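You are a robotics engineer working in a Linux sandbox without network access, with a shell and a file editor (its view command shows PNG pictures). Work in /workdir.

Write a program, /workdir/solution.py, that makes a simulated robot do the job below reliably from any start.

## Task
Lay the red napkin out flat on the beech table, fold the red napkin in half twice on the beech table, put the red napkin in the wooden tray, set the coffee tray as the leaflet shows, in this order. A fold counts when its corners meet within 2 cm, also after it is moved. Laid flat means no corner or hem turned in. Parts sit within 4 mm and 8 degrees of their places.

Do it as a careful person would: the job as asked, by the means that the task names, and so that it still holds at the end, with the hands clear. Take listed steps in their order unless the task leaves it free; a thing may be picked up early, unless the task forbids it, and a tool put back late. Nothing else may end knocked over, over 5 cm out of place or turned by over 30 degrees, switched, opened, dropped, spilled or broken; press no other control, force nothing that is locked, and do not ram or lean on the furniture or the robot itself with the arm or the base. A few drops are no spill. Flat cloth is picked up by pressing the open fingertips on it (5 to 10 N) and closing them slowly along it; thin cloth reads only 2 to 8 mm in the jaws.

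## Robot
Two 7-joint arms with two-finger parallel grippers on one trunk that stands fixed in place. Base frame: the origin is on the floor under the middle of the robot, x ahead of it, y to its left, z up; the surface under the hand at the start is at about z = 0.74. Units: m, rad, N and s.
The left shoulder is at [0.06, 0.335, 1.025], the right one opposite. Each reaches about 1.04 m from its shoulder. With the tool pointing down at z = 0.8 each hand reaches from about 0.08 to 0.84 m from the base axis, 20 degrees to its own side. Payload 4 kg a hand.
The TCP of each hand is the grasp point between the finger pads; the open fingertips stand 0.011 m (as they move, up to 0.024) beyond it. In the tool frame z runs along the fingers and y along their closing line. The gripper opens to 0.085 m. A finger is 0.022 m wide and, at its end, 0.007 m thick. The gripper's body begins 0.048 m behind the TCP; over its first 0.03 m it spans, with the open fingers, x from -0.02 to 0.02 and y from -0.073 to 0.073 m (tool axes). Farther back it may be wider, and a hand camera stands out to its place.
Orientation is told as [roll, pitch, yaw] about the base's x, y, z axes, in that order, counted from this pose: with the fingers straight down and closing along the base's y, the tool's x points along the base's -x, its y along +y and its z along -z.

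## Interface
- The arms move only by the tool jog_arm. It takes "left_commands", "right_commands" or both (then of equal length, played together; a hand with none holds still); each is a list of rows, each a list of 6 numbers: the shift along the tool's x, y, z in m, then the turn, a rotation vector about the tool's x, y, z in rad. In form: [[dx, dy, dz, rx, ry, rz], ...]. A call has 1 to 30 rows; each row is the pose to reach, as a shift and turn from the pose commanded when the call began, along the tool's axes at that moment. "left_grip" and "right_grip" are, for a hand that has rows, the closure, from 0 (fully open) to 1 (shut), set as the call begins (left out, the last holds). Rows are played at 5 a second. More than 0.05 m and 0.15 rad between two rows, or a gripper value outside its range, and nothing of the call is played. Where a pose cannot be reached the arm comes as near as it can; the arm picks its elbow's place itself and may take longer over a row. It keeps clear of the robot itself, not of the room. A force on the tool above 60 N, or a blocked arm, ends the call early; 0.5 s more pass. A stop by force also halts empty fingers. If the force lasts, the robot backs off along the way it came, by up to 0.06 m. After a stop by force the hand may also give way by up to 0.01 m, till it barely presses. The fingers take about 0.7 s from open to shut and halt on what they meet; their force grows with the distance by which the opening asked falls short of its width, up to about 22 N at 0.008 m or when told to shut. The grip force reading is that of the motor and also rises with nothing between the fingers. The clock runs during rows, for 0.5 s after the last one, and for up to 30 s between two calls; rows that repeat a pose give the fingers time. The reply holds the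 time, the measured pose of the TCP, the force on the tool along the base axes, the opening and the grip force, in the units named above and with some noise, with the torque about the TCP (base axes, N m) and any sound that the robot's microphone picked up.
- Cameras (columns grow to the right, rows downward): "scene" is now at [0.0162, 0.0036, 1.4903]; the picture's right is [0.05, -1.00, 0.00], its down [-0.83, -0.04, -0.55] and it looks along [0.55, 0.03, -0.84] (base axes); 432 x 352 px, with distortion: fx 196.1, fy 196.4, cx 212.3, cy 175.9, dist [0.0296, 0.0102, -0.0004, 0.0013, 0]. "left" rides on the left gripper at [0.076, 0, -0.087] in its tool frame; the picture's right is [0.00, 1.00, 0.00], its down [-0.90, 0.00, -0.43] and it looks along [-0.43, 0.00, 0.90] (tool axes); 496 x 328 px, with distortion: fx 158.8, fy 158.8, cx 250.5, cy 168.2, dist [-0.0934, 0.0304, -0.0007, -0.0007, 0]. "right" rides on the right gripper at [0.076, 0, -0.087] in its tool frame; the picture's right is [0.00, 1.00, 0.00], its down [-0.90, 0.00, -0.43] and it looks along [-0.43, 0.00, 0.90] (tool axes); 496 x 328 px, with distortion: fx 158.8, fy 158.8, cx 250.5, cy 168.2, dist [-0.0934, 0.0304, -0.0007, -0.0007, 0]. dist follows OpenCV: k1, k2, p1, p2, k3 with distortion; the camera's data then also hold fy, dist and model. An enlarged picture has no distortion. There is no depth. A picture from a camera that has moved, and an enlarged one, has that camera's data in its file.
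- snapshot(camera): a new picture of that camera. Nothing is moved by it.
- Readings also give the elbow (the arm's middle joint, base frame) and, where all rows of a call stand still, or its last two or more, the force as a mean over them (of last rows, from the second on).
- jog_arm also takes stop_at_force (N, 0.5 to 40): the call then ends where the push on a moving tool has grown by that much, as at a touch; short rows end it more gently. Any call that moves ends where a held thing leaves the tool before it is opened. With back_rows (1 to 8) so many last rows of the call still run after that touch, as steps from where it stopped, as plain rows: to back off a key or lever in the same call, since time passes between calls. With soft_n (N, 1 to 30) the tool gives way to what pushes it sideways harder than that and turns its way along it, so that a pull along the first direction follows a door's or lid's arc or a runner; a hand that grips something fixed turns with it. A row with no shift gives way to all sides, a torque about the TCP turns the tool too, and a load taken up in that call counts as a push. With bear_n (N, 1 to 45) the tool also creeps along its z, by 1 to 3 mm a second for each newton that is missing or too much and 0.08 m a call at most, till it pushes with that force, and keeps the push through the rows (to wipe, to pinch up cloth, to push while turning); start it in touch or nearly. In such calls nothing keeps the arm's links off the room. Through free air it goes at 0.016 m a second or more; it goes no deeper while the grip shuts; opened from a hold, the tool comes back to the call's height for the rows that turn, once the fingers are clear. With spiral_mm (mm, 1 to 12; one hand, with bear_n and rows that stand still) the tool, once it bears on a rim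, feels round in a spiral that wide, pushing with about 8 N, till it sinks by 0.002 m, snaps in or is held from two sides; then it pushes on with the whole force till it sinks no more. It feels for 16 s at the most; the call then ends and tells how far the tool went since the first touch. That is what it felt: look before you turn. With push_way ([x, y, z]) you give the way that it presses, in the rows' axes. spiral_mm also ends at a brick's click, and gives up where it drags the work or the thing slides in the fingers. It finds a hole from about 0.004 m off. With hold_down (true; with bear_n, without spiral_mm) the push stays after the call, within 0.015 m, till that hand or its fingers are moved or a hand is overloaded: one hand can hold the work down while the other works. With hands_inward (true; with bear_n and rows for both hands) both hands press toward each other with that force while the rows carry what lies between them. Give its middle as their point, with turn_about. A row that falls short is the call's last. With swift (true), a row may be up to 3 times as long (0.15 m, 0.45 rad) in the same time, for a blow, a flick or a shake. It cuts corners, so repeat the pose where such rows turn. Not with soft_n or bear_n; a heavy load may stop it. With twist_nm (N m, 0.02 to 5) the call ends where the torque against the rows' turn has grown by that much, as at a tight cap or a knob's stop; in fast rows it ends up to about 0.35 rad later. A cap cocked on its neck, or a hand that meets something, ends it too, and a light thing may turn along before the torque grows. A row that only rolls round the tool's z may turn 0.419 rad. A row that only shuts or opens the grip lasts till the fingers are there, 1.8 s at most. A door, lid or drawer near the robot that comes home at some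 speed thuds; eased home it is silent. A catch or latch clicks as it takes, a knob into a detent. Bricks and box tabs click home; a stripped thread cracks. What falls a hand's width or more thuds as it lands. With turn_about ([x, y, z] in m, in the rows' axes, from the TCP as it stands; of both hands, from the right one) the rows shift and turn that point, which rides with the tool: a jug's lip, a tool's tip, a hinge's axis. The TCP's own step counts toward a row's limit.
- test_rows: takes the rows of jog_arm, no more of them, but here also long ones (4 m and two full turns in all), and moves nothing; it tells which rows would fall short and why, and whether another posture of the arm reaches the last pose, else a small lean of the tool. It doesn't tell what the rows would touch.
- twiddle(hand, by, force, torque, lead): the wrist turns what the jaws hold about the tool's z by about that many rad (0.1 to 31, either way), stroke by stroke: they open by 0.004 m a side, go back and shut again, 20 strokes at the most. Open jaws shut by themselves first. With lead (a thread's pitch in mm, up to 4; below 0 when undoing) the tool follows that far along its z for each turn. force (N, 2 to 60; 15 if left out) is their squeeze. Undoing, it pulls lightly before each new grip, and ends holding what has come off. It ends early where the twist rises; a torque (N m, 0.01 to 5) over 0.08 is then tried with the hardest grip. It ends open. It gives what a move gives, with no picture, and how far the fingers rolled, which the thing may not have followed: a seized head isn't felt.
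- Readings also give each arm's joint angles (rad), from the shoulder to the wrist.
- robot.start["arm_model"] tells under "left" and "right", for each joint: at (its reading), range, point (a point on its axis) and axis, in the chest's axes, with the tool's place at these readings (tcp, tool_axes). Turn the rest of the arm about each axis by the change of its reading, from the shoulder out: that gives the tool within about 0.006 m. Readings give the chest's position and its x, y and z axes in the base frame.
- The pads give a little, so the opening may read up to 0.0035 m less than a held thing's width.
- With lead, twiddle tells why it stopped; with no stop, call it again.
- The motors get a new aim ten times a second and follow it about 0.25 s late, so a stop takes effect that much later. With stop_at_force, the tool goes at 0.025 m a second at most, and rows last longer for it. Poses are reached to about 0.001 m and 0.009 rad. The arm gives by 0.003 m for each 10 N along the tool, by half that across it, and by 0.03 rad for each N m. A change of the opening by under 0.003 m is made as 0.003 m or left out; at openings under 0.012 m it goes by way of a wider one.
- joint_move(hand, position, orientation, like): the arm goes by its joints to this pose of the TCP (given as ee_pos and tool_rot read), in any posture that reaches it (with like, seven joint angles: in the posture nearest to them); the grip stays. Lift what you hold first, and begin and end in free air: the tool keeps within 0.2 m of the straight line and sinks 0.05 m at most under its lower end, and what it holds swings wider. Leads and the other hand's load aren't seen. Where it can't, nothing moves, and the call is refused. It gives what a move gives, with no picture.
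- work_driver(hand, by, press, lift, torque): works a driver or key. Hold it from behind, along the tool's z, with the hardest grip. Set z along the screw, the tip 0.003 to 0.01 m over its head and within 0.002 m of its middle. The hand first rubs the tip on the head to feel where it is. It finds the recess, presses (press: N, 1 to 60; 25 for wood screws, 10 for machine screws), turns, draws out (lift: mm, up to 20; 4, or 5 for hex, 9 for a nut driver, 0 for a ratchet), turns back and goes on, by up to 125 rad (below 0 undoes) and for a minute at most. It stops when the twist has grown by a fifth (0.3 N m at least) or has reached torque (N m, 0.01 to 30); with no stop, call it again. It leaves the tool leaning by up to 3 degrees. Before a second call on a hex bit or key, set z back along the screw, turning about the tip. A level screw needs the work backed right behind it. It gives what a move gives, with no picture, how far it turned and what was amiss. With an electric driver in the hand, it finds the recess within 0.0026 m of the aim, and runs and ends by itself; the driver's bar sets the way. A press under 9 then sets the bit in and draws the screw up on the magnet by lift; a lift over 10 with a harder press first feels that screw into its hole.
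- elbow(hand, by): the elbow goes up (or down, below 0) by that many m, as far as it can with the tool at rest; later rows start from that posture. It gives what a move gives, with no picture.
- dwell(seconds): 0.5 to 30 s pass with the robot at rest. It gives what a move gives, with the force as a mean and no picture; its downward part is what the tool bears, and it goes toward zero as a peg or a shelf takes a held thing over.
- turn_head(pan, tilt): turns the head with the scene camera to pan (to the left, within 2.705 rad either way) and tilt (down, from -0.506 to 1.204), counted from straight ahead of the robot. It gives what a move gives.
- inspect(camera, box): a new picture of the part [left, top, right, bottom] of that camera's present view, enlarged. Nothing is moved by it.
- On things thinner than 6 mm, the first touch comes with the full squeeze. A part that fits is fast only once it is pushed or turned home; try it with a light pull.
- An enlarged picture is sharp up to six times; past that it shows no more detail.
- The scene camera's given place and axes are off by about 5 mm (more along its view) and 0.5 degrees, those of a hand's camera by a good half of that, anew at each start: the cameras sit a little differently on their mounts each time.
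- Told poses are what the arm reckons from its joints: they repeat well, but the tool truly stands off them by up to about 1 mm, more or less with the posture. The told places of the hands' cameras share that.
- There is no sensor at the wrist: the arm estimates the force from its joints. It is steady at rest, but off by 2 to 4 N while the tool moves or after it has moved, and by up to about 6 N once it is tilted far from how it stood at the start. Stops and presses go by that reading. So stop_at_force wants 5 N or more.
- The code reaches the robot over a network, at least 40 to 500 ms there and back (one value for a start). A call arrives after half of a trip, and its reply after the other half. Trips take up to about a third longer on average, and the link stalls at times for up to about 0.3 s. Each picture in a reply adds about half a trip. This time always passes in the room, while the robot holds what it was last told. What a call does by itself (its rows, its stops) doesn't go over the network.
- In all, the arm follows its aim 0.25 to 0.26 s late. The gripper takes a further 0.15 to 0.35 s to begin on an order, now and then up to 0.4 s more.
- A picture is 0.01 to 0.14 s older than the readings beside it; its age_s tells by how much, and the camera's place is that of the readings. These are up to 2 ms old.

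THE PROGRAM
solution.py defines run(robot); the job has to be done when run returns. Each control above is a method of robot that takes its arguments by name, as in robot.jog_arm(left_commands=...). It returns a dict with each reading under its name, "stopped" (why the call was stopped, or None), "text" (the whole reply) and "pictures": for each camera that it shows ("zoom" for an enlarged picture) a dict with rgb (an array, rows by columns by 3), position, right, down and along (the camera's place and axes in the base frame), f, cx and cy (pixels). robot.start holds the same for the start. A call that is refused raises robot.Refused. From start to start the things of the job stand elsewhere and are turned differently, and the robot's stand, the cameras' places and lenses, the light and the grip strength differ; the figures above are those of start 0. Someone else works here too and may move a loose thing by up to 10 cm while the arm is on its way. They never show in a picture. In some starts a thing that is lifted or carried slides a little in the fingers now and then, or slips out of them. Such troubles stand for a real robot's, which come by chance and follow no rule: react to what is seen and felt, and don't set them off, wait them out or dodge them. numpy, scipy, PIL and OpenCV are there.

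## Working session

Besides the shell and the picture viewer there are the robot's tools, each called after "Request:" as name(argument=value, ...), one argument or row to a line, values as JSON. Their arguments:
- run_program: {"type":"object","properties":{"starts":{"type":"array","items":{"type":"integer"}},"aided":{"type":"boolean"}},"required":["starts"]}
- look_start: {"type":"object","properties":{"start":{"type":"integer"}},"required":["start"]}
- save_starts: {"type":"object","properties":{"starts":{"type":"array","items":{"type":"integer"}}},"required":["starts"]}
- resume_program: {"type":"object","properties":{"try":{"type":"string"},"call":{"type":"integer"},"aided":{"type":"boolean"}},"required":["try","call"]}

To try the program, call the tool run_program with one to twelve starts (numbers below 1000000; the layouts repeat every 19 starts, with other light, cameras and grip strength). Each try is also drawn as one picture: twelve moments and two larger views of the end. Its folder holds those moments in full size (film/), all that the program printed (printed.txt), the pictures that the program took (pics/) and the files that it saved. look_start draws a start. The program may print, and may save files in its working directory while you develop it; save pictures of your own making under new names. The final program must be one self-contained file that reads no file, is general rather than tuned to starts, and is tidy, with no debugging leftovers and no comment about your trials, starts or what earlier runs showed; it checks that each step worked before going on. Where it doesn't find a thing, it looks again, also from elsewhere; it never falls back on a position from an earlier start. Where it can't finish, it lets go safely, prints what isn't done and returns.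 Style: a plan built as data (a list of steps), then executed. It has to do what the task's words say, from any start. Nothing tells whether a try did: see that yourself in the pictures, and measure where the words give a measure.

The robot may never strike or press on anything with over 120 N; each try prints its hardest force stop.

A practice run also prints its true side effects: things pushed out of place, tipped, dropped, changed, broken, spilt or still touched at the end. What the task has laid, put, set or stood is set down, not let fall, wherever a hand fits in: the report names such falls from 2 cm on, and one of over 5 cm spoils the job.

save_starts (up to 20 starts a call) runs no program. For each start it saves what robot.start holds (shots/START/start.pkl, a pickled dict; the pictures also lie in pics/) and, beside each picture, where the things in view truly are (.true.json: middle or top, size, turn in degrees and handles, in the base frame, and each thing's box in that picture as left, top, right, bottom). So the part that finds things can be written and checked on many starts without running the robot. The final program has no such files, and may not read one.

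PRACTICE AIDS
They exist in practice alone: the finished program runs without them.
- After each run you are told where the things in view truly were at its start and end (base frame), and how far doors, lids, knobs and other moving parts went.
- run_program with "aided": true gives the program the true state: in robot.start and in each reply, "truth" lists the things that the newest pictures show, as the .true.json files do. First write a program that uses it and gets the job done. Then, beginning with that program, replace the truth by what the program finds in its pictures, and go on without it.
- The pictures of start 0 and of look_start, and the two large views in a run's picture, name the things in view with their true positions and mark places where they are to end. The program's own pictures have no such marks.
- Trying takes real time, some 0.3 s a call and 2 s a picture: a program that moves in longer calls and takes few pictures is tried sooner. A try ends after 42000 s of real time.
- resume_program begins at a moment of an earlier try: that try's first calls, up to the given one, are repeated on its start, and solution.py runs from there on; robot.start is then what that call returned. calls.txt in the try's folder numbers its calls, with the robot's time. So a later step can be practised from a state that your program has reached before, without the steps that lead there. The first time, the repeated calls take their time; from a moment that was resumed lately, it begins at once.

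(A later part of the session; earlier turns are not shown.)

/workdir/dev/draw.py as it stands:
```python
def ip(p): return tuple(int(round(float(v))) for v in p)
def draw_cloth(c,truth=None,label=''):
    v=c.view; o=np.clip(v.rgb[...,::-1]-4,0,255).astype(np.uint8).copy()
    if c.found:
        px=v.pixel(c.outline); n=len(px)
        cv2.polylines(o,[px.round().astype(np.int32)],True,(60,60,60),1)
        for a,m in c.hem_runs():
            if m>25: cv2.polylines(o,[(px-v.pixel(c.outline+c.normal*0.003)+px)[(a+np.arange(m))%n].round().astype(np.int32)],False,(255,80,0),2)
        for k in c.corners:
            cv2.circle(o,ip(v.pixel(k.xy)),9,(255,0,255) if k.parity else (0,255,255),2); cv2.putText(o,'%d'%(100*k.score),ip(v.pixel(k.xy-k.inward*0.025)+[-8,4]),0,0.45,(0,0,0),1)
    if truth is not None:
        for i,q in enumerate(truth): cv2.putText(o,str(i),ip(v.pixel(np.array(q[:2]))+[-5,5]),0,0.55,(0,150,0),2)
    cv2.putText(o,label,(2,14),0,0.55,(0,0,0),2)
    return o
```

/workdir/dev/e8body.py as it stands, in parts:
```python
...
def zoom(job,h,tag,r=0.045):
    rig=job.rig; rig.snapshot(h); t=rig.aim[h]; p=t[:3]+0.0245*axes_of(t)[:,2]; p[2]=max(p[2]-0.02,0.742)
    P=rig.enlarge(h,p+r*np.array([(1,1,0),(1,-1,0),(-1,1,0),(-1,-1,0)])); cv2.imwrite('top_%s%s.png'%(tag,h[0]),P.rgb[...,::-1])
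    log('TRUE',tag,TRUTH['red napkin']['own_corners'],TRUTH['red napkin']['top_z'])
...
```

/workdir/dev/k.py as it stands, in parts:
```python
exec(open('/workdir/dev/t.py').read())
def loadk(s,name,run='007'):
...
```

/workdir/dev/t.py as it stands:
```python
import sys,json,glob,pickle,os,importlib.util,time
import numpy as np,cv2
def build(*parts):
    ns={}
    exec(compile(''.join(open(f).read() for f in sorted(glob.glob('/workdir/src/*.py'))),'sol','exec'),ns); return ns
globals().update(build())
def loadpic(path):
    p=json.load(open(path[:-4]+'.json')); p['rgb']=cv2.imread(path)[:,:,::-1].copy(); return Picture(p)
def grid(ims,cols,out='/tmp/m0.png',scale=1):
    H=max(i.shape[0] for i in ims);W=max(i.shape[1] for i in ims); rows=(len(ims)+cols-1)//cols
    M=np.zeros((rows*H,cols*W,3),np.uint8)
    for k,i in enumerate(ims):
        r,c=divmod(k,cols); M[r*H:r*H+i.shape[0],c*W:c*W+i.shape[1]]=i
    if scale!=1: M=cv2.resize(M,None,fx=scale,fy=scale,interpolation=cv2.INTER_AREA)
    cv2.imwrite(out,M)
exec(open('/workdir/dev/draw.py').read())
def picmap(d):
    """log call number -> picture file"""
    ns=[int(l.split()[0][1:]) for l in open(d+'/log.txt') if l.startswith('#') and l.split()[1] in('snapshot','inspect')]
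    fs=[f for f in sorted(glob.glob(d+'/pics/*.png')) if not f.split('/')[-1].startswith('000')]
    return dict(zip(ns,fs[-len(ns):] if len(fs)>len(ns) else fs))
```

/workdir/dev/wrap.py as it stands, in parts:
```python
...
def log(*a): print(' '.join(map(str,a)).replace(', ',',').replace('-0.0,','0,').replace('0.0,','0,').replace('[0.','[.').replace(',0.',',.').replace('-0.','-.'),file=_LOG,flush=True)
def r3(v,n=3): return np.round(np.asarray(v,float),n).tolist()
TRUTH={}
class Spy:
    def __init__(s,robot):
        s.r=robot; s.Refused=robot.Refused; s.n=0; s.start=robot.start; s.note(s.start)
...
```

```bash
cd /workdir; grep -v "snapshot\|inspect" runs/015_start95/log.txt | sed 's/ q\[[^]]*\]//g' | cut -c1-210 | sed -n 1,95p
```

```text
#1 turn  {'pan': 0,'tilt': 1.0} t 1.1 
#2 jog_ 5 {'swift': True} t 2.8  L [.42,.4,1.08] [0,0,1.57] F[-1.0,-1.0,-2.0] gap 0.0851 R [.419,-.451,1.08] [0,0,-1.58] F[0,0,-2.0] gap 0.0851
#4 jog_ 3 {'swift': True} t 5.0  L [.384,.288,1.06] [0,0,1.57] F[1.0,0,-2.0] gap 0.0851
#6 jog_ 4 {'swift': True} t 7.0  L [.42,.4,1.02] [0,0,1.57] F[0,0,-1.0] gap 0.0851
#7 jog_ 4 {'swift': True} t 8.4  R [.32,-.303,.93] [0,0,-1.57] F[0,-1.0,-.0] gap 0.0851
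TRACK True ([-4.3,-.7],np.float64(-.8))
  ring 0.027 [.2,-.4]
  ring 0.022 [1.3,-.7]
  ring 0.021 [1.2,-1.7]
  ring 0.016 [.7,-1.2]
  ring 0.027 [.2,-.4]
  ring 0.022 [1.3,-.7]
  ring 0.021 [1.2,-1.7]
  ring 0.016 [.7,-1.2]
#10 jog_ 5 {'swift': True} t 11.8  R [.261,-.27,.93] [0,0,3.14] F[-1.0,1.0,-1.0] gap 0.0851
TRACK True ([-4.3,-.7],np.float64(-.8))
  ring 0.027 [.1,3.7]
  ring 0.022 [1.2,3.7]
  ring 0.021 [1.3,2.7]
  ring 0.016 [.7,2.9]
  ring 0.027 [.1,3.7]
  ring 0.022 [1.2,3.7]
  ring 0.021 [1.3,2.7]
  ring 0.016 [.7,2.9]
#13 jog_ 9 {'swift': True} t 15.7  R [.339,-.281,.93] [0,0,-.3] F[0,1.0,-1.0] gap 0.0851
TRACK True ([-4.3,-.7],np.float64(-.8))
  ring 0.027 [4.2,-1.4]
  ring 0.022 [5.7,-1.3]
  ring 0.021 [5.8,-2.4]
  ring 0.016 [5.2,-2.2]
  ring 0.027 [4.2,-1.4]
  ring 0.022 [5.7,-1.3]
  ring 0.021 [5.8,-2.4]
  ring 0.016 [5.2,-2.2]
GAUGE [1.9,-2.3,0,1.0,2.9,-5.2] ([-1.1,.6],np.float64(0.1))
===== saucer
#16 jog_ 5 {'swift': True,'right_grip': 0.0} t 18.4  R [.575,-.324,.979] [0,0,-.53] F[-2.0,2.0,-1.0] gap 0.0851
OVER [.532,-.299] ['saucer sc0.79 tilt0 err[-1.5,.8,.0] turn+0 Ttilt0','dish sc0.80 tilt0 err[.7,1.0,.0] turn+0 Ttilt0','cup sc0.79 tilt0 err[-.9,3.0,.0] turn+0 Ttilt0','lid sc0.72 tilt0 err[-1.0,-.2,.0] turn+0
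#18 jog_ 4 {'swift': True,'right_grip': 0.0} t 21.3  R [.582,-.252,.91] [0,0,-.53] F[-2.0,1.0,-1.0] gap 0.0851
#20 jog_ 2 {'swift': True} t 22.4  R [.521,-.217,.91] [0,0,-.53] F[0,2.0,-2.0] gap 0.0851
  fit 2 2 saucer sc0.86 tilt0 err[.2,.8,.0] turn+0 Ttilt0
  fit 2 5 saucer sc0.88 tilt1 err[-.3,.9,2.3] turn+0 Ttilt0
CLOSE saucer saucer sc0.86 tilt0 err[.2,.8,.0] turn+0 Ttilt0 goal off [232.1,-21.7,.0]
GRIP saucer yaw 52 pitch 0.0 twist 0.0
#22 jog_ 3 {'swift': True,'right_grip': 0.84} t 24.4  R [.571,-.163,.9] [-.68,0,-.44] F[1.0,-2.0,-2.0] gap 0.014
#23 jog_ 5 {} t 25.9  R [.57,-.163,.795] [-.68,0,-.44] F[0,1.0,-1.0] gap 0.014
  fit 1 2 saucer sc0.62 tilt0 err[0,1.5,.0] turn+0 Ttilt0
#25 jog_ 6 {'stop_at_force': 8} t 27.8  R [.564,-.177,.776] [-.68,0,-.45] F[-1.0,1.0,-2.0] gap 0.014
#26 jog_ 3 {'right_grip': 1.0} t 29.2  R [.564,-.177,.775] [-.68,0,-.44] F[-1.0,1.0,-1.0] gap 0.0028
PICK saucer True 0.0028
#27 jog_ 6 {} t 31.2  R [.563,-.177,.866] [-.68,0,-.44] F[0,0,-4.0] gap 0.0028
#28 jog_ 7 {} t 33.1  R [.386,-.201,.865] [-.68,0,-.72] F[2.0,1.0,-3.0] gap 0.0028
  ring 0.027 [-.3,-.3]
SIGHT saucer True ([-1.1,.6],np.float64(0.1))
  inhand expected saucer sc0.00 tilt0 err[-.5,1.1,5.0] turn-1 Ttilt8 score there 0.30
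  fit 1 5 saucer sc0.66 tilt7 err[-1.6,-.3,9.1] turn-1 Ttilt8
#31 jog_ 7 {} t 35.4  R [.344,-.163,.797] [-.68,0,-.72] F[0,0,-3.0] gap 0.0028
#32 jog_ 4 {'stop_at_force': 6} t 36.7  R [.344,-.164,.78] [-.68,0,-.72] F[0,0,-2.0] gap 0.0028
#33 jog_ 5 {'stop_at_force': 6} t 38.3  R [.344,-.164,.774] [-.68,0,-.72] F[0,1.0,-1.0] gap 0.0028
#34 jog_ 2 {'right_grip': 0.84} t 39.7  R [.344,-.164,.774] [-.68,0,-.72] F[-1.0,0,-1.0] gap 0.014
#35 jog_ 3 {} t 40.8  R [.354,-.152,.794] [-.68,0,-.72] F[-1.0,0,-4.0] gap 0.014
#36 jog_ 5 {'swift': True,'right_grip': 0.0} t 43.0  R [.352,-.23,.909] [0,0,-.52] F[-2.0,2.0,-2.0] gap 0.0851
#38 jog_ 2 {'swift': True} t 44.1  R [.291,-.195,.909] [0,0,-.52] F[1.0,-2.0,.0] gap 0.0851
  fit 2 2 saucer sc0.87 tilt0 err[-.1,.5,1.0] turn-1 Ttilt2
  fit 2 5 saucer sc0.87 tilt2 err[-.4,.4,1.5] turn-1 Ttilt2
CLOSE saucer saucer sc0.87 tilt0 err[-.1,.5,1.0] turn-1 Ttilt2 goal off [-.2,0,.0]
===== cup
#40 jog_ 6 {'swift': True,'right_grip': 0.0} t 46.1  R [.575,-.325,.98] [0,0,-.52] F[-2.0,0,-2.0] gap 0.0851
OVER [.532,-.299] ['dish sc0.79 tilt0 err[.7,1.0,.0] turn+0 Ttilt0','cup sc0.78 tilt0 err[-.9,3.2,.0] turn+0 Ttilt0','lid sc0.72 tilt0 err[-.8,0,.0] turn+0 Ttilt0','bottle sc0.75 tilt0 err[-.8,1.2,.0] turn+0 Tt
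#42 jog_ 3 {'swift': True,'right_grip': 0.0} t 48.7  R [.617,-.364,.91] [0,0,-.52] F[-1.0,-1.0,.0] gap 0.0851
#44 jog_ 2 {'swift': True} t 49.8  R [.556,-.329,.91] [0,0,-.52] F[0,0,-.0] gap 0.0851
  fit 2 2 cup sc0.79 tilt0 err[-.7,2.5,.0] turn+0 Ttilt0
  fit 2 5 cup sc0.80 tilt2 err[.8,1.0,-.7] turn-0 Ttilt0
  marks 1.08 cup sc0.79 tilt0 err[-.7,2.5,.0] turn+0 Ttilt0
CLOSE cup cup sc0.79 tilt0 err[-.7,2.5,.0] turn+0 Ttilt0 goal off [266.3,-135.2,-5.0]
GRIP cup yaw 30 pitch 0.0 twist 0.0
#46 jog_ 2 {'swift': True,'right_grip': 0.14} t 51.2  R [.575,-.34,.9] [0,0,-.84] F[-2.0,0,-.0] gap 0.0731
#47 jog_ 4 {} t 52.6  R [.575,-.34,.833] [0,0,-.84] F[0,1.0,1.0] gap 0.0731
  fit 1 2 cup sc0.83 tilt0 err[-.7,2.7,.0] turn+0 Ttilt0
#49 jog_ 9 {'stop_at_force': 8} t 55.1  R [.574,-.34,.794] [0,0,-.84] F[0,1.0,-2.0] gap 0.0728
#50 jog_ 3 {'right_grip': 0.47} t 56.9  R [.574,-.34,.794] [0,0,-.84] F[-1.0,1.0,-1.0] gap 0.0556
PICK cup True 0.0556
#51 jog_ 6 {} t 58.7  R [.574,-.34,.889] [0,0,-.84] F[0,-2.0,-2.0] gap 0.0556
#52 jog_ 10 {} t 61.3  R [.332,-.255,.889] [0,0,-1.12] F[0,0,-2.0] gap 0.0556
  fit 1 2 saucer sc0.86 tilt0 err[.2,.5,1.0] turn-1 Ttilt2
SIGHT cup True ([-1.1,.6],np.float64(0.1))
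  inhand expected cup sc0.00 tilt0 err[-1.5,1.1,.0] turn+0 Ttilt0 score there 0.17
  fit 1 5 cup sc0.39 tilt1 err[-.6,7.0,2.3] turn+0 Ttilt0
#55 jog_ 7 {} t 63.5  R [.308,-.205,.82] [0,0,-1.12] F[-1.0,0,-1.0] gap 0.0556
#56 jog_ 4 {'stop_at_force': 6} t 64.9  R [.308,-.205,.803] [0,0,-1.12] F[1.0,0,.0] gap 0.0556
#57 jog_ 5 {'stop_at_force': 6} t 66.5 stopped in row 5 (right hand): the force on the tool changed by as much as was asked; the commanded pose now lies on the row's line,as far along as the tool got R [.308,-.
     ["stopped in row 5 (right hand): the force on the tool changed by as much as was asked; the commanded pose now lies on the row's line,as far along as the tool got"]
#58 jog_ 2 {'right_grip': 0.14} t 67.9  R [.308,-.204,.799] [0,0,-1.12] F[1.0,-1.0,1.0] gap 0.0735
#59 jog_ 4 {} t 69.2  R [.308,-.204,.838] [0,0,-1.12] F[-1.0,2.0,-3.0] gap 0.0735
#60 jog_ 3 {'swift': True,'right_grip': 0.0} t 70.5  R [.333,-.248,.91] [0,0,-1.05] F[0,2.0,-2.0] gap 0.0851
```

```bash
cd /workdir; grep -v "snapshot\|inspect" runs/015_start103/log.txt | sed 's/ q\[[^]]*\]//g' | cut -c1-230 | sed -n '/===== cup/,$p' | head -32; echo; grep -v "snapshot\|inspect" runs/015_start111/log.txt | cut -c1-200 | grep -v "^#"| head -50 | tr '\n' ';'; echo; grep -h "GAUGE" runs/015*/log.txt; grep -h "marks.*bottle" runs/015*/log.txt | cut -c1-80 | head -40
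```

```text
===== cup
#39 jog_ 4 {'swift': True,'right_grip': 0.0} t 47.1  R [.469,-.412,.98] [0,0,3.14] F[0,-2.0,-1.0] gap 0.0852
OVER [.519,-.412] ['dish sc0.81 tilt0 err[3.8,-.8,.0] turn+0 Ttilt0','lid sc0.67 tilt0 err[-.3,1.0,.0] turn+0 Ttilt0','bottle sc0.76 tilt0 err[-.5,0,.0] turn+0 Ttilt0','tumbler sc0.51 tilt0 err[1.3,.5,.0] turn+0 Ttilt0']
#41 jog_ 4 {'swift': True,'right_grip': 0.0} t 49.8  R [.553,-.482,.98] [0,0,3.14] F[0,-1.0,-1.0] gap 0.0852
OVER [.603,-.482] ['dish sc0.81 tilt0 err[4.7,-1.0,.0] turn+0 Ttilt0','lid sc0.70 tilt0 err[.7,1.2,.0] turn+0 Ttilt0']
#43 jog_ 6 {'swift': True,'right_grip': 0.0} t 53.5  R [.242,-.434,.98] [0,0,3.14] F[0,-1.0,.0] gap 0.0852
OVER [.292,-.435] ['tumbler sc0.64 tilt0 err[-112.2,-154.0,.0] turn+0 Ttilt0']
#45 jog_ 6 {'swift': True,'right_grip': 0.0} t 57.2  R [.589,-.412,.98] [0,0,3.14] F[-1.0,-1.0,-.0] gap 0.0852
OVER [.639,-.412] ['dish sc0.80 tilt0 err[6.0,1.2,.0] turn+0 Ttilt0','lid sc0.63 tilt0 err[1.5,2.2,.0] turn+0 Ttilt0','tumbler sc0.46 tilt0 err[175.8,-143.0,.0] turn+0 Ttilt0']
#47 jog_ 5 {'swift': True,'right_grip': 0.0} t 60.5  R [.469,-.232,.98] [0,0,3.14] F[0,-2.0,-.0] gap 0.0852
OVER [.519,-.232] ['dish sc0.77 tilt0 err[1.0,5.5,.0] turn+0 Ttilt0','cup sc0.62 tilt0 err[-17.3,43.6,26.0] turn-104 Ttilt86','tumbler sc0.46 tilt0 err[0,1.0,.0] turn+0 Ttilt0']
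#49 jog_ 5 {'swift': True,'right_grip': 0.0} t 63.5  R [.539,-.422,.91] [0,0,3.14] F[0,0,-.0] gap 0.0852
#51 jog_ 2 {'swift': True} t 64.8  R [.61,-.422,.91] [0,0,3.14] F[0,-2.0,1.0] gap 0.0852
  fit 2 2 cup sc0.10 tilt0 err[-19.8,55.9,26.0] turn-104 Ttilt86
  fit 2 5 cup sc0.10 tilt4 err[-23.4,55.3,25.6] turn-104 Ttilt86
CLOSE cup None None
#53 jog_ 5 {'swift': True,'right_grip': 0.0} t 66.7  R [.469,-.593,.98] [0,0,3.14] F[-1.0,-1.0,.0] gap 0.0852
OVER [.519,-.592] ['dish sc0.61 tilt0 err[3.0,-4.5,.0] turn+0 Ttilt0','lid sc0.69 tilt0 err[1.0,-.5,.0] turn+0 Ttilt0','tumbler sc0.44 tilt0 err[69.8,-312.5,.0] turn+0 Ttilt0']
#55 jog_ 7 {'swift': True,'right_grip': 0.0} t 70.0  R [.241,-.255,.979] [0,0,3.14] F[-1.0,-1.0,-.0] gap 0.0852
OVER [.292,-.255] ['tumbler sc0.42 tilt0 err[-16.5,13.0,.0] turn+0 Ttilt0']
#57 jog_ 6 {'swift': True,'right_grip': 0.0} t 73.4  R [.241,-.615,.98] [0,0,3.14] F[1.0,-1.0,1.0] gap 0.0852
OVER [.292,-.615] []
the cup is not to be seen
#59 jog_ 4 {'swift': True,'right_grip': 0.0} t 76.2  R [.241,-.435,.98] [0,0,3.14] F[1.0,-1.0,.0] gap 0.0852

TRACK True ([1.0,7.0],np.float64(-1.0));  ring 0.027 [-1.3,-2.3];  ring 0.022 [2.7,-3.2];  ring 0.021 [1.8,-6.3];  ring 0.016 [-.7,-4.6];  ring 0.027 [-1.3,-2.3];  ring 0.022 [2.7,-3.2];  ring 0.021 [1.8,-6.3];  ring 0.016 [-.7,-4.6];TRACK True ([5.7,-2.3],np.float64(0.9));  ring 0.027 [1.2,1.8];  ring 0.022 [-.2,-3.3];  ring 0.021 [-2.2,-2.8];  ring 0.016 [-1.9,-.6];  ring 0.027 [1.2,1.8];  ring 0.022 [-.2,-3.3];  ring 0.021 [-2.2,-2.8];  ring 0.016 [-1.9,-.6];TRACK True ([-5.6,.4],np.float64(0.5));  ring 0.027 [.2,5.1];  ring 0.022 [1.7,-.8];  ring 0.021 [.3,-.8];  ring 0.016 [.3,1.1];  ring 0.027 [.2,5.1];  ring 0.022 [1.7,-.8];  ring 0.021 [.3,-.8];  ring 0.016 [.3,1.1];TRACK True ([-5.6,.4],np.float64(0.5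));  ring 0.027 [7.3,4.8];  ring 0.022 [8.3,2.9];  ring 0.021 [6.7,1.3];  ring 0.016 [5.8,3.7];  ring 0.027 [7.3,4.8];  ring 0.022 [8.3,2.9];  ring 0.021 [6.7,1.3];  ring 0.016 [5.8,3.7];TRACK True ([7.1,-3.0],np.float64(0.9));  ring 0.027 [-.1,2.7];  ring 0.022 [-1.3,-2.3];  ring 0.021 [-3.7,-1.7];  ring 0.016 [-3.2,.4];  ring 0.027 [-.1,2.7];  ring 0.022 [-1.3,-2.3];  ring 0.021 [-3.7,-1.7];  ring 0.016 [-3.2,.4];TRACK True ([-5.6,1.0],np.float64(0.5));  ring 0.027 [.2,4.8];  ring 0.022 [1.8,-1.2];  ring 0.021 [.3,-1.3];  ring 0.016 [.3,.8];
GAUGE [0,.6,3.6,-1.5,-2.5,1.3] ([.5,-.5],np.float64(0.1))
GAUGE [1.4,2.2,5.5,-.7,1.2,-2.8] ([1.2,-.2],np.float64(-.3))
GAUGE [.5,-1.0,-.7,.1,.7,.3] ([-.2,-.5],np.float64(-.4))
GAUGE [.8,.1,3.9,.4,.4,-.9] ([1.4,.0],np.float64(0.2))
GAUGE [2.0,3.3,1.8,-3.1,1.5,.7] ([-.2,-.9],np.float64(-.5))
GAUGE [1.9,1.0,-1.9,.1,0,-.2] ([.2,.9],np.float64(0.1))
GAUGE [-1.0,2.8,1.4,-.2,-1.9,-.9] ([-.4,-.1],np.float64(-.3))
GAUGE [1.9,-2.3,0,1.0,2.9,-5.2] ([-1.1,.6],np.float64(0.1))
GAUGE [1.2,-3.5,-1.8,3.2,1.5,.1] ([-.1,-1.4],np.float64(-.7))
GAUGE [-1.7,-.8,1.6,-1.4,-3.2,1.5] ([0,1.7],np.float64(-.5))
GAUGE [2.4,.5,.7,-.2,3.4,-.2] ([.6,1.0],np.float64(-.0))
  marks 0.08 bottle sc0.83 tilt0 err[1.2,0,.0] turn+0 Ttilt0
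  marks 0.89 bottle sc0.76 tilt0 err[1.4,-.3,.0] turn+37 Ttilt0
  marks 0.79 bottle sc0.74 tilt0 err[1.3,-.4,.0] turn+36 Ttilt0
  marks 0.38 bottle sc0.86 tilt0 err[.8,-.5,.0] turn-85 Ttilt0
  marks 0.00 bottle sc0.79 tilt0 err[.8,-.2,.0] turn-85 Ttilt0
  marks 0.91 bottle sc0.89 tilt0 err[1.2,.5,.0] turn+2 Ttilt0
  marks 0.47 bottle sc0.79 tilt0 err[.6,-.3,.0] turn+2 Ttilt0
  marks 0.53 bottle sc0.84 tilt0 err[0,-.3,.0] turn+175 Ttilt0
  marks 0.84 bottle sc0.74 tilt0 err[-.4,-.9,.0] turn+27 Ttilt0
  marks 0.00 bottle sc0.76 tilt0 err[-.6,-.9,.0] turn+27 Ttilt0
  marks 0.00 bottle sc0.77 tilt0 err[-.4,-.9,.0] turn+27 Ttilt0
  marks 0.00 bottle sc0.75 tilt0 err[-.6,-.9,.0] turn+27 Ttilt0
  marks 0.00 bottle sc0.75 tilt0 err[-.6,-.9,.0] turn+27 Ttilt0
  marks 0.00 bottle sc0.77 tilt0 err[-.6,-.9,.0] turn+27 Ttilt0
  marks 0.77 bottle sc0.85 tilt0 err[1.0,1.2,.0] turn+1 Ttilt0
  marks 0.91 bottle sc0.73 tilt0 err[.7,.9,.0] turn+124 Ttilt0
  marks 0.30 bottle sc0.72 tilt0 err[.5,.6,.0] turn-164 Ttilt0
  marks 0.27 bottle sc0.72 tilt0 err[.7,.4,.0] turn-2 Ttilt0
  marks 0.67 bottle sc0.70 tilt0 err[1.0,-.6,.0] turn-162 Ttilt0
  marks 0.65 bottle sc0.72 tilt0 err[1.0,.9,.0] turn-167 Ttilt0
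  marks 0.90 bottle sc0.82 tilt0 err[-.8,-.5,.0] turn-1 Ttilt0
  marks 0.30 bottle sc0.72 tilt0 err[-.8,-.6,.0] turn+18 Ttilt0
  marks 0.25 bottle sc0.75 tilt0 err[-1.3,.1,.0] turn+18 Ttilt0
  marks 0.71 bottle sc0.82 tilt0 err[0,1.0,.0] turn-83 Ttilt0
  marks 0.20 bottle sc0.74 tilt0 err[-.9,.4,.0] turn-83 Ttilt0
  marks 0.32 bottle sc0.82 tilt0 err[.5,-.3,.0] turn-29 Ttilt0
  marks 0.26 bottle sc0.74 tilt0 err[-.3,-.1,.0] turn-5 Ttilt0
  marks 0.66 bottle sc0.74 tilt0 err[.2,-.8,.0] turn-180 Ttilt0
  marks 0.35 bottle sc0.69 tilt0 err[-.5,-2.1,.0] turn+153 Ttilt0
  marks 0.73 bottle sc0.71 tilt0 err[.5,-.6,.0] turn+0 Ttilt0
  marks 0.81 bottle sc0.82 tilt0 err[.3,1.5,.0] turn+7 Ttilt0
  marks 0.45 bottle sc0.77 tilt0 err[.1,.8,.0] turn+1 Ttilt0
  marks 0.90 bottle sc0.83 tilt0 err[1.0,1.0,.0] turn-3 Ttilt0
  marks 0.34 bottle sc0.75 tilt0 err[.1,1.0,.0] turn+22 Ttilt0
  marks 0.59 bottle sc0.76 tilt0 err[.9,.5,.0] turn-0 Ttilt0
  marks 0.28 bottle sc0.72 tilt0 err[.1,.3,.0] turn+28 Ttilt0
  marks 0.72 bottle sc0.74 tilt0 err[1.2,.3,.0] turn+1 Ttilt0
  marks 0.32 bottle sc0.78 tilt0 err[.6,.3,.0] turn+26 Ttilt0
  marks 0.68 bottle sc0.72 tilt0 err[.6,.8,.0] turn+0 Ttilt0
```

```bash
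cd /workdir; grep -v "snapshot\|inspect" runs/015_start103/log.txt | sed 's/ q\[[^]]*\]//g' | cut -c1-330 | sed -n '/===== saucer/,/===== cup/p' | head -22; cat > /tmp/a.py <<'EOF'
exec(open('/workdir/dev/t.py').read())
ims=[]
for s in (95,102,105,100):
    d=f'/workdir/runs/015_start{s}'; pm=picmap(d); L=open(d+'/log.txt').read().split('\n'); last=[]; k=0
    for l in L:
        if l.startswith('#') and 'inspect' in l: last.append(int(l.split()[0][1:]))
        if 'marks' in l and 'bottle' in l and k<2:
            k+=1
            for n in last[-2:]:
                im=cv2.imread(pm[n]); cv2.putText(im,'%d %s %s'%(s,l.split()[1],l.split()[-2]),(5,20),0,0.7,(0,255,0),2); ims.append(im)
grid(ims,4,scale=0.75)
EOF
python3 /tmp/a.py
```

```text
===== saucer
#15 jog_ 5 {'swift': True,'right_grip': 0.0} t 17.2  R [.563,-.437,.98] [0,0,-.52] F[-1.0,0,-.0] gap 0.0852
OVER [.519,-.412] ['saucer sc0.77 tilt0 err[-1.0,-1.0,.0] turn+0 Ttilt0','dish sc0.77 tilt0 err[2.2,-2.0,.0] turn+0 Ttilt0','cup sc0.74 tilt0 err[-11.0,-1.7,3.0] turn-115 Ttilt11','lid sc0.74 tilt0 err[-1.5,-.3,.0] turn+0 Ttilt0','bottle sc0.78 tilt0 err[-1.0,-.5,.0] turn+0 Ttilt0','tumbler sc0.68 tilt0 err[1.0,-.8,.0] turn+0 Tt
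#17 jog_ 4 {'swift': True,'right_grip': 0.0} t 20.1  R [.564,-.371,.91] [0,0,-1.04] F[1.0,0,-.0] gap 0.0852
#19 jog_ 2 {'swift': True} t 21.3  R [.528,-.31,.91] [0,0,-1.04] F[0,-1.0,.0] gap 0.0852
  fit 2 2 saucer sc0.85 tilt0 err[.2,-1.0,.0] turn+0 Ttilt0
  fit 2 5 saucer sc0.86 tilt1 err[-.1,-.6,1.8] turn+0 Ttilt0
CLOSE saucer saucer sc0.85 tilt0 err[.2,-1.0,.0] turn+0 Ttilt0 goal off [248.0,42.5,.0]
GRIP saucer yaw 285 pitch 0.0 twist 0.0
#21 jog_ 6 {'swift': True,'right_grip': 0.84} t 23.4  R [.572,-.391,.9] [-.68,0,-2.67] F[-1.0,-1.0,-1.0] gap 0.0144
#22 jog_ 5 {} t 25.0  R [.572,-.39,.795] [-.68,0,-2.67] F[0,-1.0,-.0] gap 0.0144
  fit 1 2 saucer sc0.66 tilt0 err[.7,-1.5,.0] turn+0 Ttilt0
#24 jog_ 6 {'stop_at_force': 8} t 27.0  R [.566,-.376,.776] [-.68,0,-2.67] F[0,-1.0,-1.0] gap 0.0144
#25 jog_ 3 {'right_grip': 1.0} t 28.9  R [.566,-.376,.776] [-.68,0,-2.67] F[0,-1.0,-1.0] gap 0.0012
PICK saucer True 0.0012
#26 jog_ 6 {} t 30.7  R [.565,-.377,.866] [-.68,0,-2.67] F[-2.0,-1.0,-1.0] gap 0.0012
#27 jog_ 12 {} t 33.8  R [.253,-.437,.866] [-.68,0,-2.88] F[0,-2.0,-1.0] gap 0.0012
  ring 0.027 [-1.2,.4]
SIGHT saucer True ([-.2,-.5],np.float64(-.4))
  inhand expected saucer sc0.00 tilt0 err[0,-.4,2.0] turn+1 Ttilt7 score there 0.41
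  fit 1 5 saucer sc0.66 tilt6 err[-.9,1.1,6.3] turn+1 Ttilt7
#30 jog_ 7 {} t 36.2  R [.306,-.423,.797] [-.68,0,-2.88] F[1.0,-2.0,-2.0] gap 0.0012
```

View /tmp/m0.png

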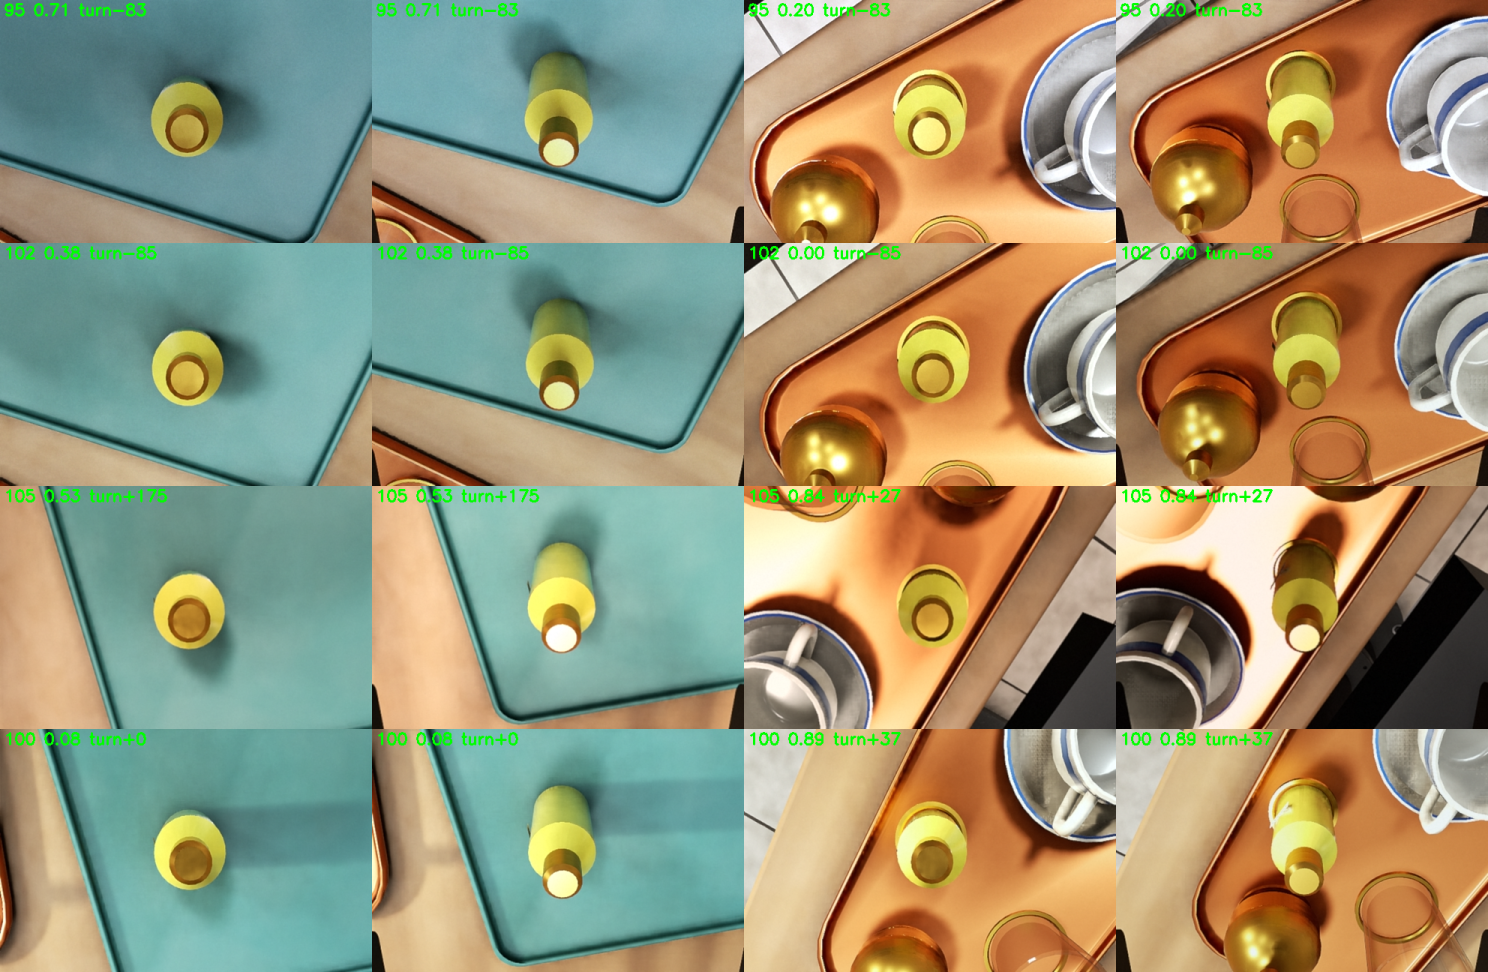

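View /workdir/runs/015_start103/film.png

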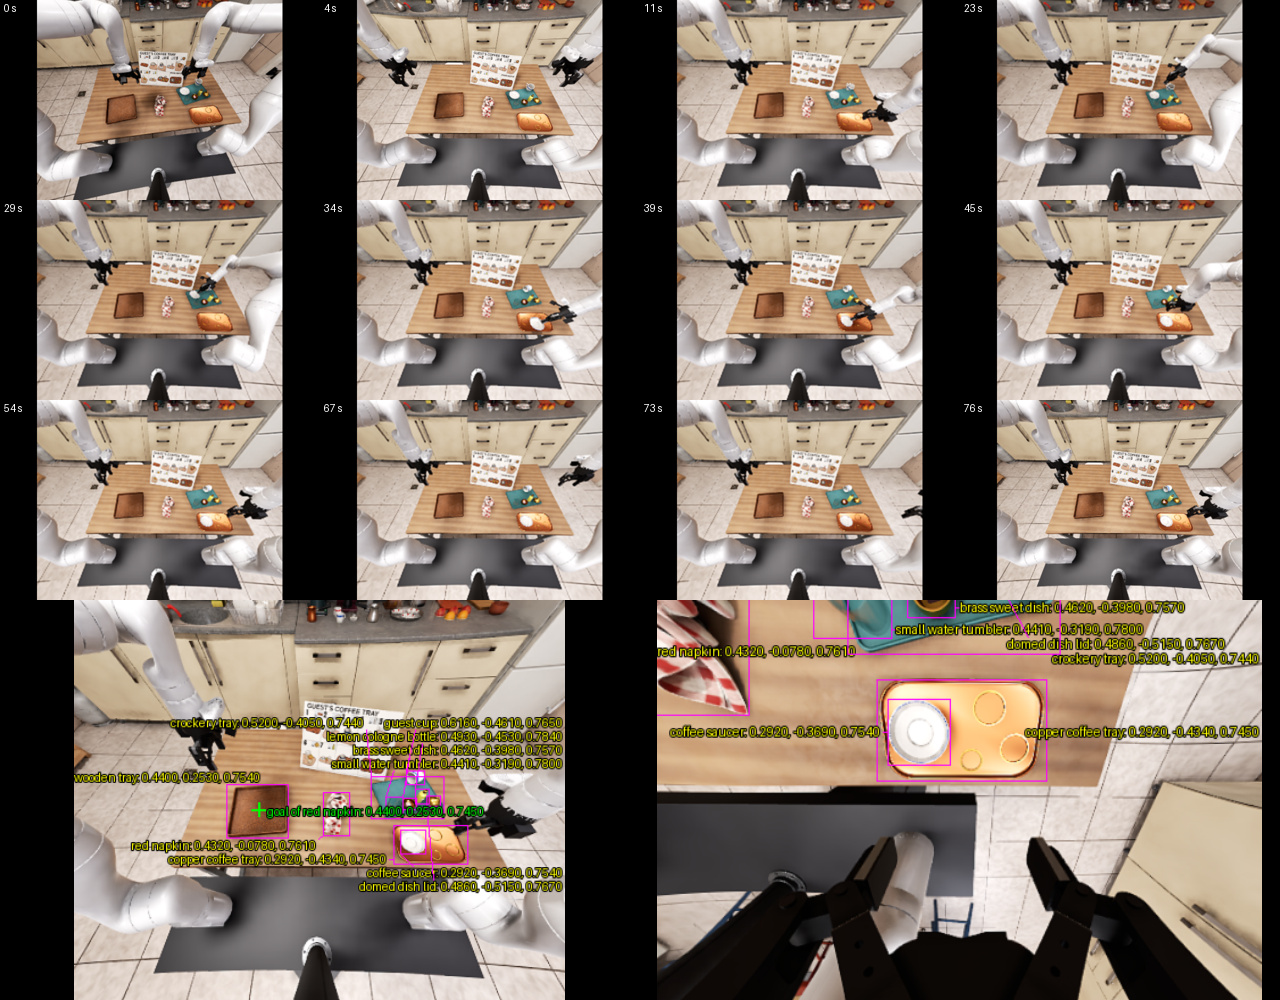

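```bash
cd /workdir; grep -v "snapshot\|inspect" runs/015_start97/log.txt | sed 's/ q\[[^]]*\]//g' | cut -c1-170 | sed -n '/===== bottle/,$p' | grep -v "fit 2\|ring\|^ *\[\"" | awk '/GRIP/{n++} n>=3 && n<=5' | head -64; cat > /tmp/a.py <<'EOF'
exec(open('/workdir/dev/t.py').read())
d='/workdir/runs/015_start111'; fs=sorted(glob.glob(d+'/pics/*zoom.png'))[:3]
grid([cv2.imread(f) for f in fs],3)
EOF
python3 /tmp/a.py
```

```text
GRIP bottle yaw 142 pitch 0.3 twist 0.0
#194 jog_ 3 {'swift': True,'right_grip': 0.51} t 220.3  R [.256,-.462,.9] [0,.3,-2.15] F[2.0,2.0,.0] gap 0.0415
#195 jog_ 3 {} t 221.5  R [.256,-.461,.862] [0,.3,-2.15] F[0,1.0,2.0] gap 0.0415
  fit 1 2 bottle sc0.78 tilt0 err[.7,-.8,.0] turn-180 Ttilt0
#197 jog_ 13 {'stop_at_force': 8} t 224.7  R [.256,-.461,.804] [0,.3,-2.15] F[-1.0,1.0,1.0] gap 0.0415
#198 jog_ 3 {'right_grip': 0.79} t 226.3  R [.256,-.461,.804] [0,.3,-2.15] F[-1.0,1.0,2.0] gap 0.0296
PICK bottle True 0.0296
#199 jog_ 8 {} t 228.5  R [.257,-.462,.924] [0,.3,-2.15] F[0,1.0,.0] gap 0.0296
#200 jog_ 25 {} t 234.1  R [.291,-.415,.923] [0,.3,1.14] F[0,-1.0,.0] gap 0.0296
#201 jog_ 3 {} t 235.2  R [.295,-.412,.923] [0,.3,.9] F[0,-1.0,-3.0] gap 0.0296
SIGHT bottle True ([-.1,-1.4],np.float64(-.7))
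  inhand expected bottle sc0.00 tilt0 err[-1.3,.4,.0] turn-180 Ttilt0 score there 0.31
  fit 1 5 bottle sc0.66 tilt0 err[-1.3,-.9,-1.2] turn-180 Ttilt0
#204 jog_ 9 {} t 237.8  R [.26,-.454,.825] [0,.3,.9] F[0,0,-.0] gap 0.0296
#205 jog_ 4 {'stop_at_force': 6} t 239.2  R [.26,-.455,.809] [0,.3,.9] F[1.0,0,1.0] gap 0.0296
#206 jog_ 5 {'stop_at_force': 6} t 240.8  R [.261,-.455,.804] [0,.3,.9] F[1.0,-1.0,3.0] gap 0.0296
#207 jog_ 2 {'right_grip': 0.51} t 242.5  R [.261,-.455,.804] [0,.3,.9] F[1.0,0,-1.0] gap 0.0425
#208 jog_ 5 {} t 244.1  R [.26,-.455,.861] [0,.3,.9] F[1.0,2.0,.0] gap 0.0425
#209 jog_ 3 {'swift': True,'right_grip': 0.0} t 245.6  R [.283,-.415,.91] [0,0,1.04] F[0,1.0,2.0] gap 0.0847
#211 jog_ 2 {'swift': True} t 246.8  R [.248,-.475,.91] [0,0,1.04] F[2.0,0,-.0] gap 0.0847
  marks 0.35 bottle sc0.69 tilt0 err[-.5,-2.1,.0] turn+153 Ttilt0
CLOSE bottle bottle sc0.69 tilt0 err[-.5,-2.1,.0] turn+153 Ttilt0 goal off [-.2,-2.3,.0]
GRIP bottle yaw 22 pitch 0.1 twist 0.0
#213 jog_ 7 {'swift': True,'right_grip': 0.51} t 250.8  R [.255,-.464,.902] [0,.08,-2.46] F[0,1.0,1.0] gap 0.0422
#214 jog_ 3 {'swift': True} t 252.5  R [.258,-.462,.9] [0,.1,-1.66] F[2.0,2.0,1.0] gap 0.0422
#215 jog_ 3 {} t 253.7  R [.257,-.462,.862] [0,.1,-1.66] F[1.0,1.0,1.0] gap 0.0422
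  fit 1 2 bottle sc0.68 tilt0 err[.7,-.3,.0] turn+153 Ttilt0
#217 jog_ 13 {'stop_at_force': 8} t 255.5  R [.258,-.46,.84] [-.01,.1,-1.66] F[0,1.0,1.0] gap 0.0422
     ['right hand out of reach,approached as far as the arm can: row 6 (row 6: joint 1,7 at its end (1 is at the shoulder); short by 0.006 m and 0.0 rad)']
#218 jog_ 2 {} t 256.5  R [.258,-.462,.863] [0,.1,-1.66] F[0,2.0,-1.0] gap 0.0422
PICK bottle False 0.0422
#219 jog_ 3 {'swift': True,'right_grip': 0.0} t 258.2  R [.257,-.51,.91] [0,0,-1.58] F[1.0,1.0,1.0] gap 0.0853
#221 jog_ 2 {'swift': True} t 259.6  R [.258,-.44,.91] [0,0,-1.58] F[1.0,-1.0,2.0] gap 0.0853
  marks 0.73 bottle sc0.71 tilt0 err[.5,-.6,.0] turn+0 Ttilt0
CLOSE bottle bottle sc0.71 tilt0 err[.5,-.6,.0] turn+0 Ttilt0 goal off [.8,-.8,.0]
GRIP bottle yaw 150 pitch -.3 twist 0.0
#223 jog_ 3 {'swift': True,'right_grip': 0.51} t 261.7  R [.26,-.456,.9] [0,-.31,-2.11] F[0,1.0,-.0] gap 0.0425
#224 jog_ 3 {} t 262.9  R [.26,-.456,.862] [0,-.31,-2.11] F[1.0,0,.0] gap 0.0425
  fit 1 2 bottle sc0.64 tilt0 err[1.0,-.1,.0] turn+0 Ttilt0
#226 jog_ 13 {'stop_at_force': 8} t 266.1  R [.261,-.456,.804] [0,-.31,-2.11] F[0,0,.0] gap 0.0425
#227 jog_ 3 {'right_grip': 0.79} t 267.7  R [.261,-.455,.804] [0,-.31,-2.11] F[0,0,1.0] gap 0.0296
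PICK bottle True 0.0296
#228 jog_ 5 {} t 269.3  R [.26,-.455,.884] [0,-.31,-2.11] F[1.0,2.0,-.0] gap 0.0296
#229 jog_ 25 {} t 274.8  R [.282,-.418,.884] [0,-.3,1.26] F[0,0,1.0] gap 0.0296
#230 jog_ 3 {} t 276.0  R [.284,-.414,.884] [0,-.3,1.03] F[1.0,0,1.0] gap 0.0296
SIGHT bottle False ([-.1,-1.4],np.float64(-.7))
  inhand expected bottle sc0.00 tilt0 err[-.2,.4,1.0] turn+0 Ttilt1 score there 0.09
  fit 1 5 bottle sc0.36 tilt3 err[1.3,-3.6,1.1] turn+0 Ttilt1
#233 jog_ 4 {} t 277.6  R [.284,-.414,.944] [0,-.3,1.04] F[0,1.0,1.0] gap 0.0296
TRACK True ([-.1,-1.4],np.float64(-.7))
#235 jog_ 4 {} t 279.6  R [.283,-.414,.883] [0,-.3,1.04] F[-1.0,0,1.0] gap 0.0296
#236 jog_ 2 {} t 280.5  R [.284,-.414,.884] [0,-.3,1.04] F[-1.0,0,1.0] gap 0.0296
SIGHT bottle True ([-.1,-1.4],np.float64(-.7))
  inhand expected bottle sc0.00 tilt0 err[.8,.4,.0] turn+0 Ttilt1 score there 0.11
  fit 1 5 bottle sc0.34 tilt3 err[-.7,-3.2,-1.7] turn+0 Ttilt1
#239 jog_ 7 {} t 282.1  R [.259,-.459,.884] [-.01,-.3,1.04] F[0,1.0,1.0] gap 0.0296
     ['right hand out of reach,approached as far as the arm can: row 3 (row 3: joint 1 at its end (1 is at the shoulder); short by 0.004 m and 0.0 rad)']
#240 jog_ 16 {'stop_at_force': 6} t 283.1  R [.26,-.46,.88] [-.01,-.29,1.04] F[1.0,1.0,.0] gap 0.0296
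     ['right hand out of reach,approached as far as the arm can: row 2 (row 2: joint 1 at its end (1 is at the shoulder); short by 0.006 m and 0.017 rad)']
#241 jog_ 2 {'right_grip': 0.51} t 284.5  R [.26,-.46,.881] [-.01,-.29,1.04] F[1.0,1.0,1.0] gap 0.0425
     ['heard: thud']
#242 jog_ 5 {} t 286.0  R [.26,-.458,.939] [-.01,-.29,1.04] F[2.0,1.0,1.0] gap 0.0425
     ['heard: thud']
#243 jog_ 3 {'swift': True,'right_grip': 0.0} t 288.1  R [.287,-.414,.91] [-.01,0,1.04] F[1.0,-1.0,2.0] gap 0.0853
```

View /tmp/m0.png

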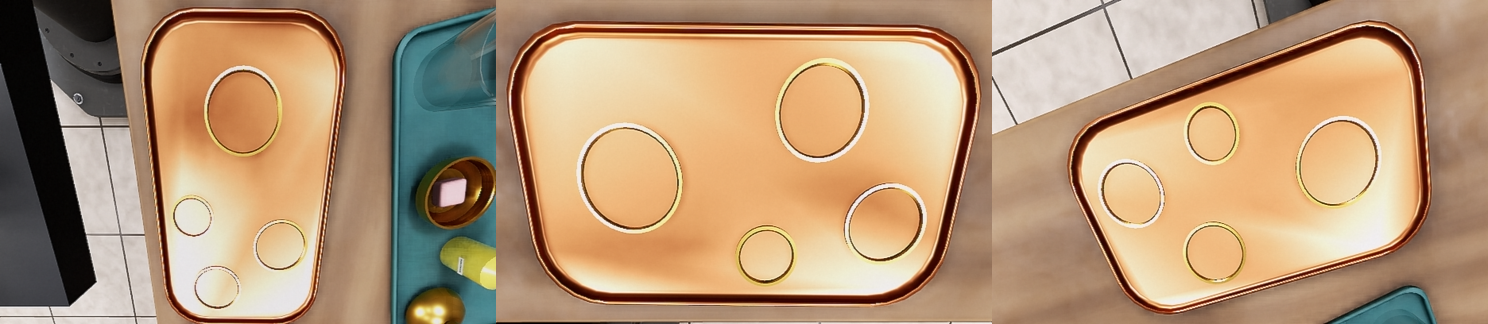

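```bash
cd /workdir; grep "^#" runs/015_start97/log.txt | grep -o "^#[0-9]* \|R \[.*" | paste - - | sed -n '150,200p' | sed 's/F\[[^]]*\]//' | grep "q\[" | cut -c1-120 | awk 'NR%3==0' | head -20; grep -c "out of reach" runs/015*/log.txt; grep -h "^#" runs/015_start97/log.txt | grep -o "^#[0-9]*\|q\[[^]]*\]" | tr '\n' ' ' | grep -o "#[0-9]* q\[[^]]*\]" | sed -n '118,175p' | awk 'NR%3==0'
```

```text
#186 	R [.258,-.459,.809] [0,.1,-1.45]  gap 0.0299 q[-1.5,1.2,-1.6,2.4,1.2,1.3,.9]
#189 	R [.258,-.46,.861] [0,.1,-1.46]  gap 0.0415 q[-1.6,1.1,-1.8,2.3,1.0,1.4,.9]
#194 	R [.256,-.462,.9] [0,.3,-2.15]  gap 0.0415 q[-1.9,1.1,-1.9,2.3,.8,1.2,.6]
R [.256,-.461,.804] [0,.3,-2.15]  gap 0.0296 q[-1.8,1.2,-1.6,2.4,1.2,1.0,.5]	#199 
R [.295,-.412,.923] [0,.3,.9]  gap 0.0296 q[-2.5,-.2,-2.3,2.2,.1,.9,-2.1]	#202 
R [.261,-.455,.804] [0,.3,.9]  gap 0.0296 q[-2.9,-.5,-2.4,2.4,-.2,.4,-1.7]	#207 
R [.283,-.415,.91] [0,0,1.04]  gap 0.0847 q[-2.7,-.1,-2.2,2.3,-.1,.8,-1.5]	#210 
R [.258,-.462,.9] [0,.1,-1.66]  gap 0.0422 q[-3.1,-.2,-2.2,2.3,-.3,.8,2.6]	#215 
#218 	R [.258,-.462,.863] [0,.1,-1.66]  gap 0.0422 q[-3.0,-.4,-1.9,2.4,-.6,.8,3.0]
#223 	R [.26,-.456,.9] [0,-.31,-2.11]  gap 0.0425 q[-2.3,-.7,-1.5,2.3,-.5,.9,2.1]
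R [.261,-.455,.804] [0,-.31,-2.11]  gap 0.0296 q[-2.6,-.8,-1.9,2.4,-.8,.5,2.3]	#228 
R [.284,-.414,.884] [0,-.3,1.03]  gap 0.0296 q[-2.9,-1.0,-1.2,2.4,-.9,1.7,.1]	#231 
#236 	R [.284,-.414,.884] [0,-.3,1.04]  gap 0.0296 q[-2.9,-.9,-1.3,2.4,-.9,1.5,-.0]
#241 	R [.26,-.46,.881] [-.01,-.29,1.04]  gap 0.0425 q[-3.1,-.7,-1.6,2.3,-.9,1.3,-.0]
runs/015_start100/log.txt:0
runs/015_start102/log.txt:0
runs/015_start103/log.txt:0
runs/015_start104/log.txt:0
runs/015_start105/log.txt:5
runs/015_start106/log.txt:0
runs/015_start109/log.txt:0
runs/015_start111/log.txt:0
runs/015_start95/log.txt:0
runs/015_start97/log.txt:3
runs/015_start98/log.txt:0
runs/015_start99/log.txt:0
#185 q[-1.6,1.2,-1.7,2.4,1.1,1.3,.9]
#188 q[-1.5,1.2,-1.6,2.4,1.2,1.3,.9]
#192 q[-1.6,.9,-1.9,2.3,.9,1.3,.8]
#197 q[-1.8,1.2,-1.6,2.4,1.2,1.0,.5]
#200 q[-2.5,-.2,-2.4,2.2,.2,.9,-2.0]
#205 q[-2.9,-.5,-2.4,2.4,-.1,.4,-1.7]
#208 q[-2.7,-.4,-2.2,2.4,0,.6,-1.8]
#213 q[-3.1,-.1,-2.2,2.3,-.2,.7,1.7]
#217 q[-3.1,-.5,-2.0,2.4,-.7,.8,3.1]
#221 q[-2.4,-.2,-1.6,2.3,-.3,.8,2.6]
#226 q[-2.6,-.8,-1.9,2.4,-.8,.5,2.3]
#229 q[-2.9,-1.0,-1.3,2.3,-.9,1.7,.2]
#235 q[-2.9,-.9,-1.3,2.4,-.9,1.5,-.0]
#240 q[-3.1,-.7,-1.6,2.3,-.9,1.3,-.0]
#243 q[-2.5,-.9,-1.1,2.3,-.8,1.4,-.4]
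#249 q[-2.4,-.8,-1.0,2.1,-.7,1.6,-.5]
#255 q[-2.2,-1.1,-1.4,1.4,-1.1,1.8,-1.0]
#261 q[-3.0,-.5,-1.6,1.9,-.5,1.3,.5]
```

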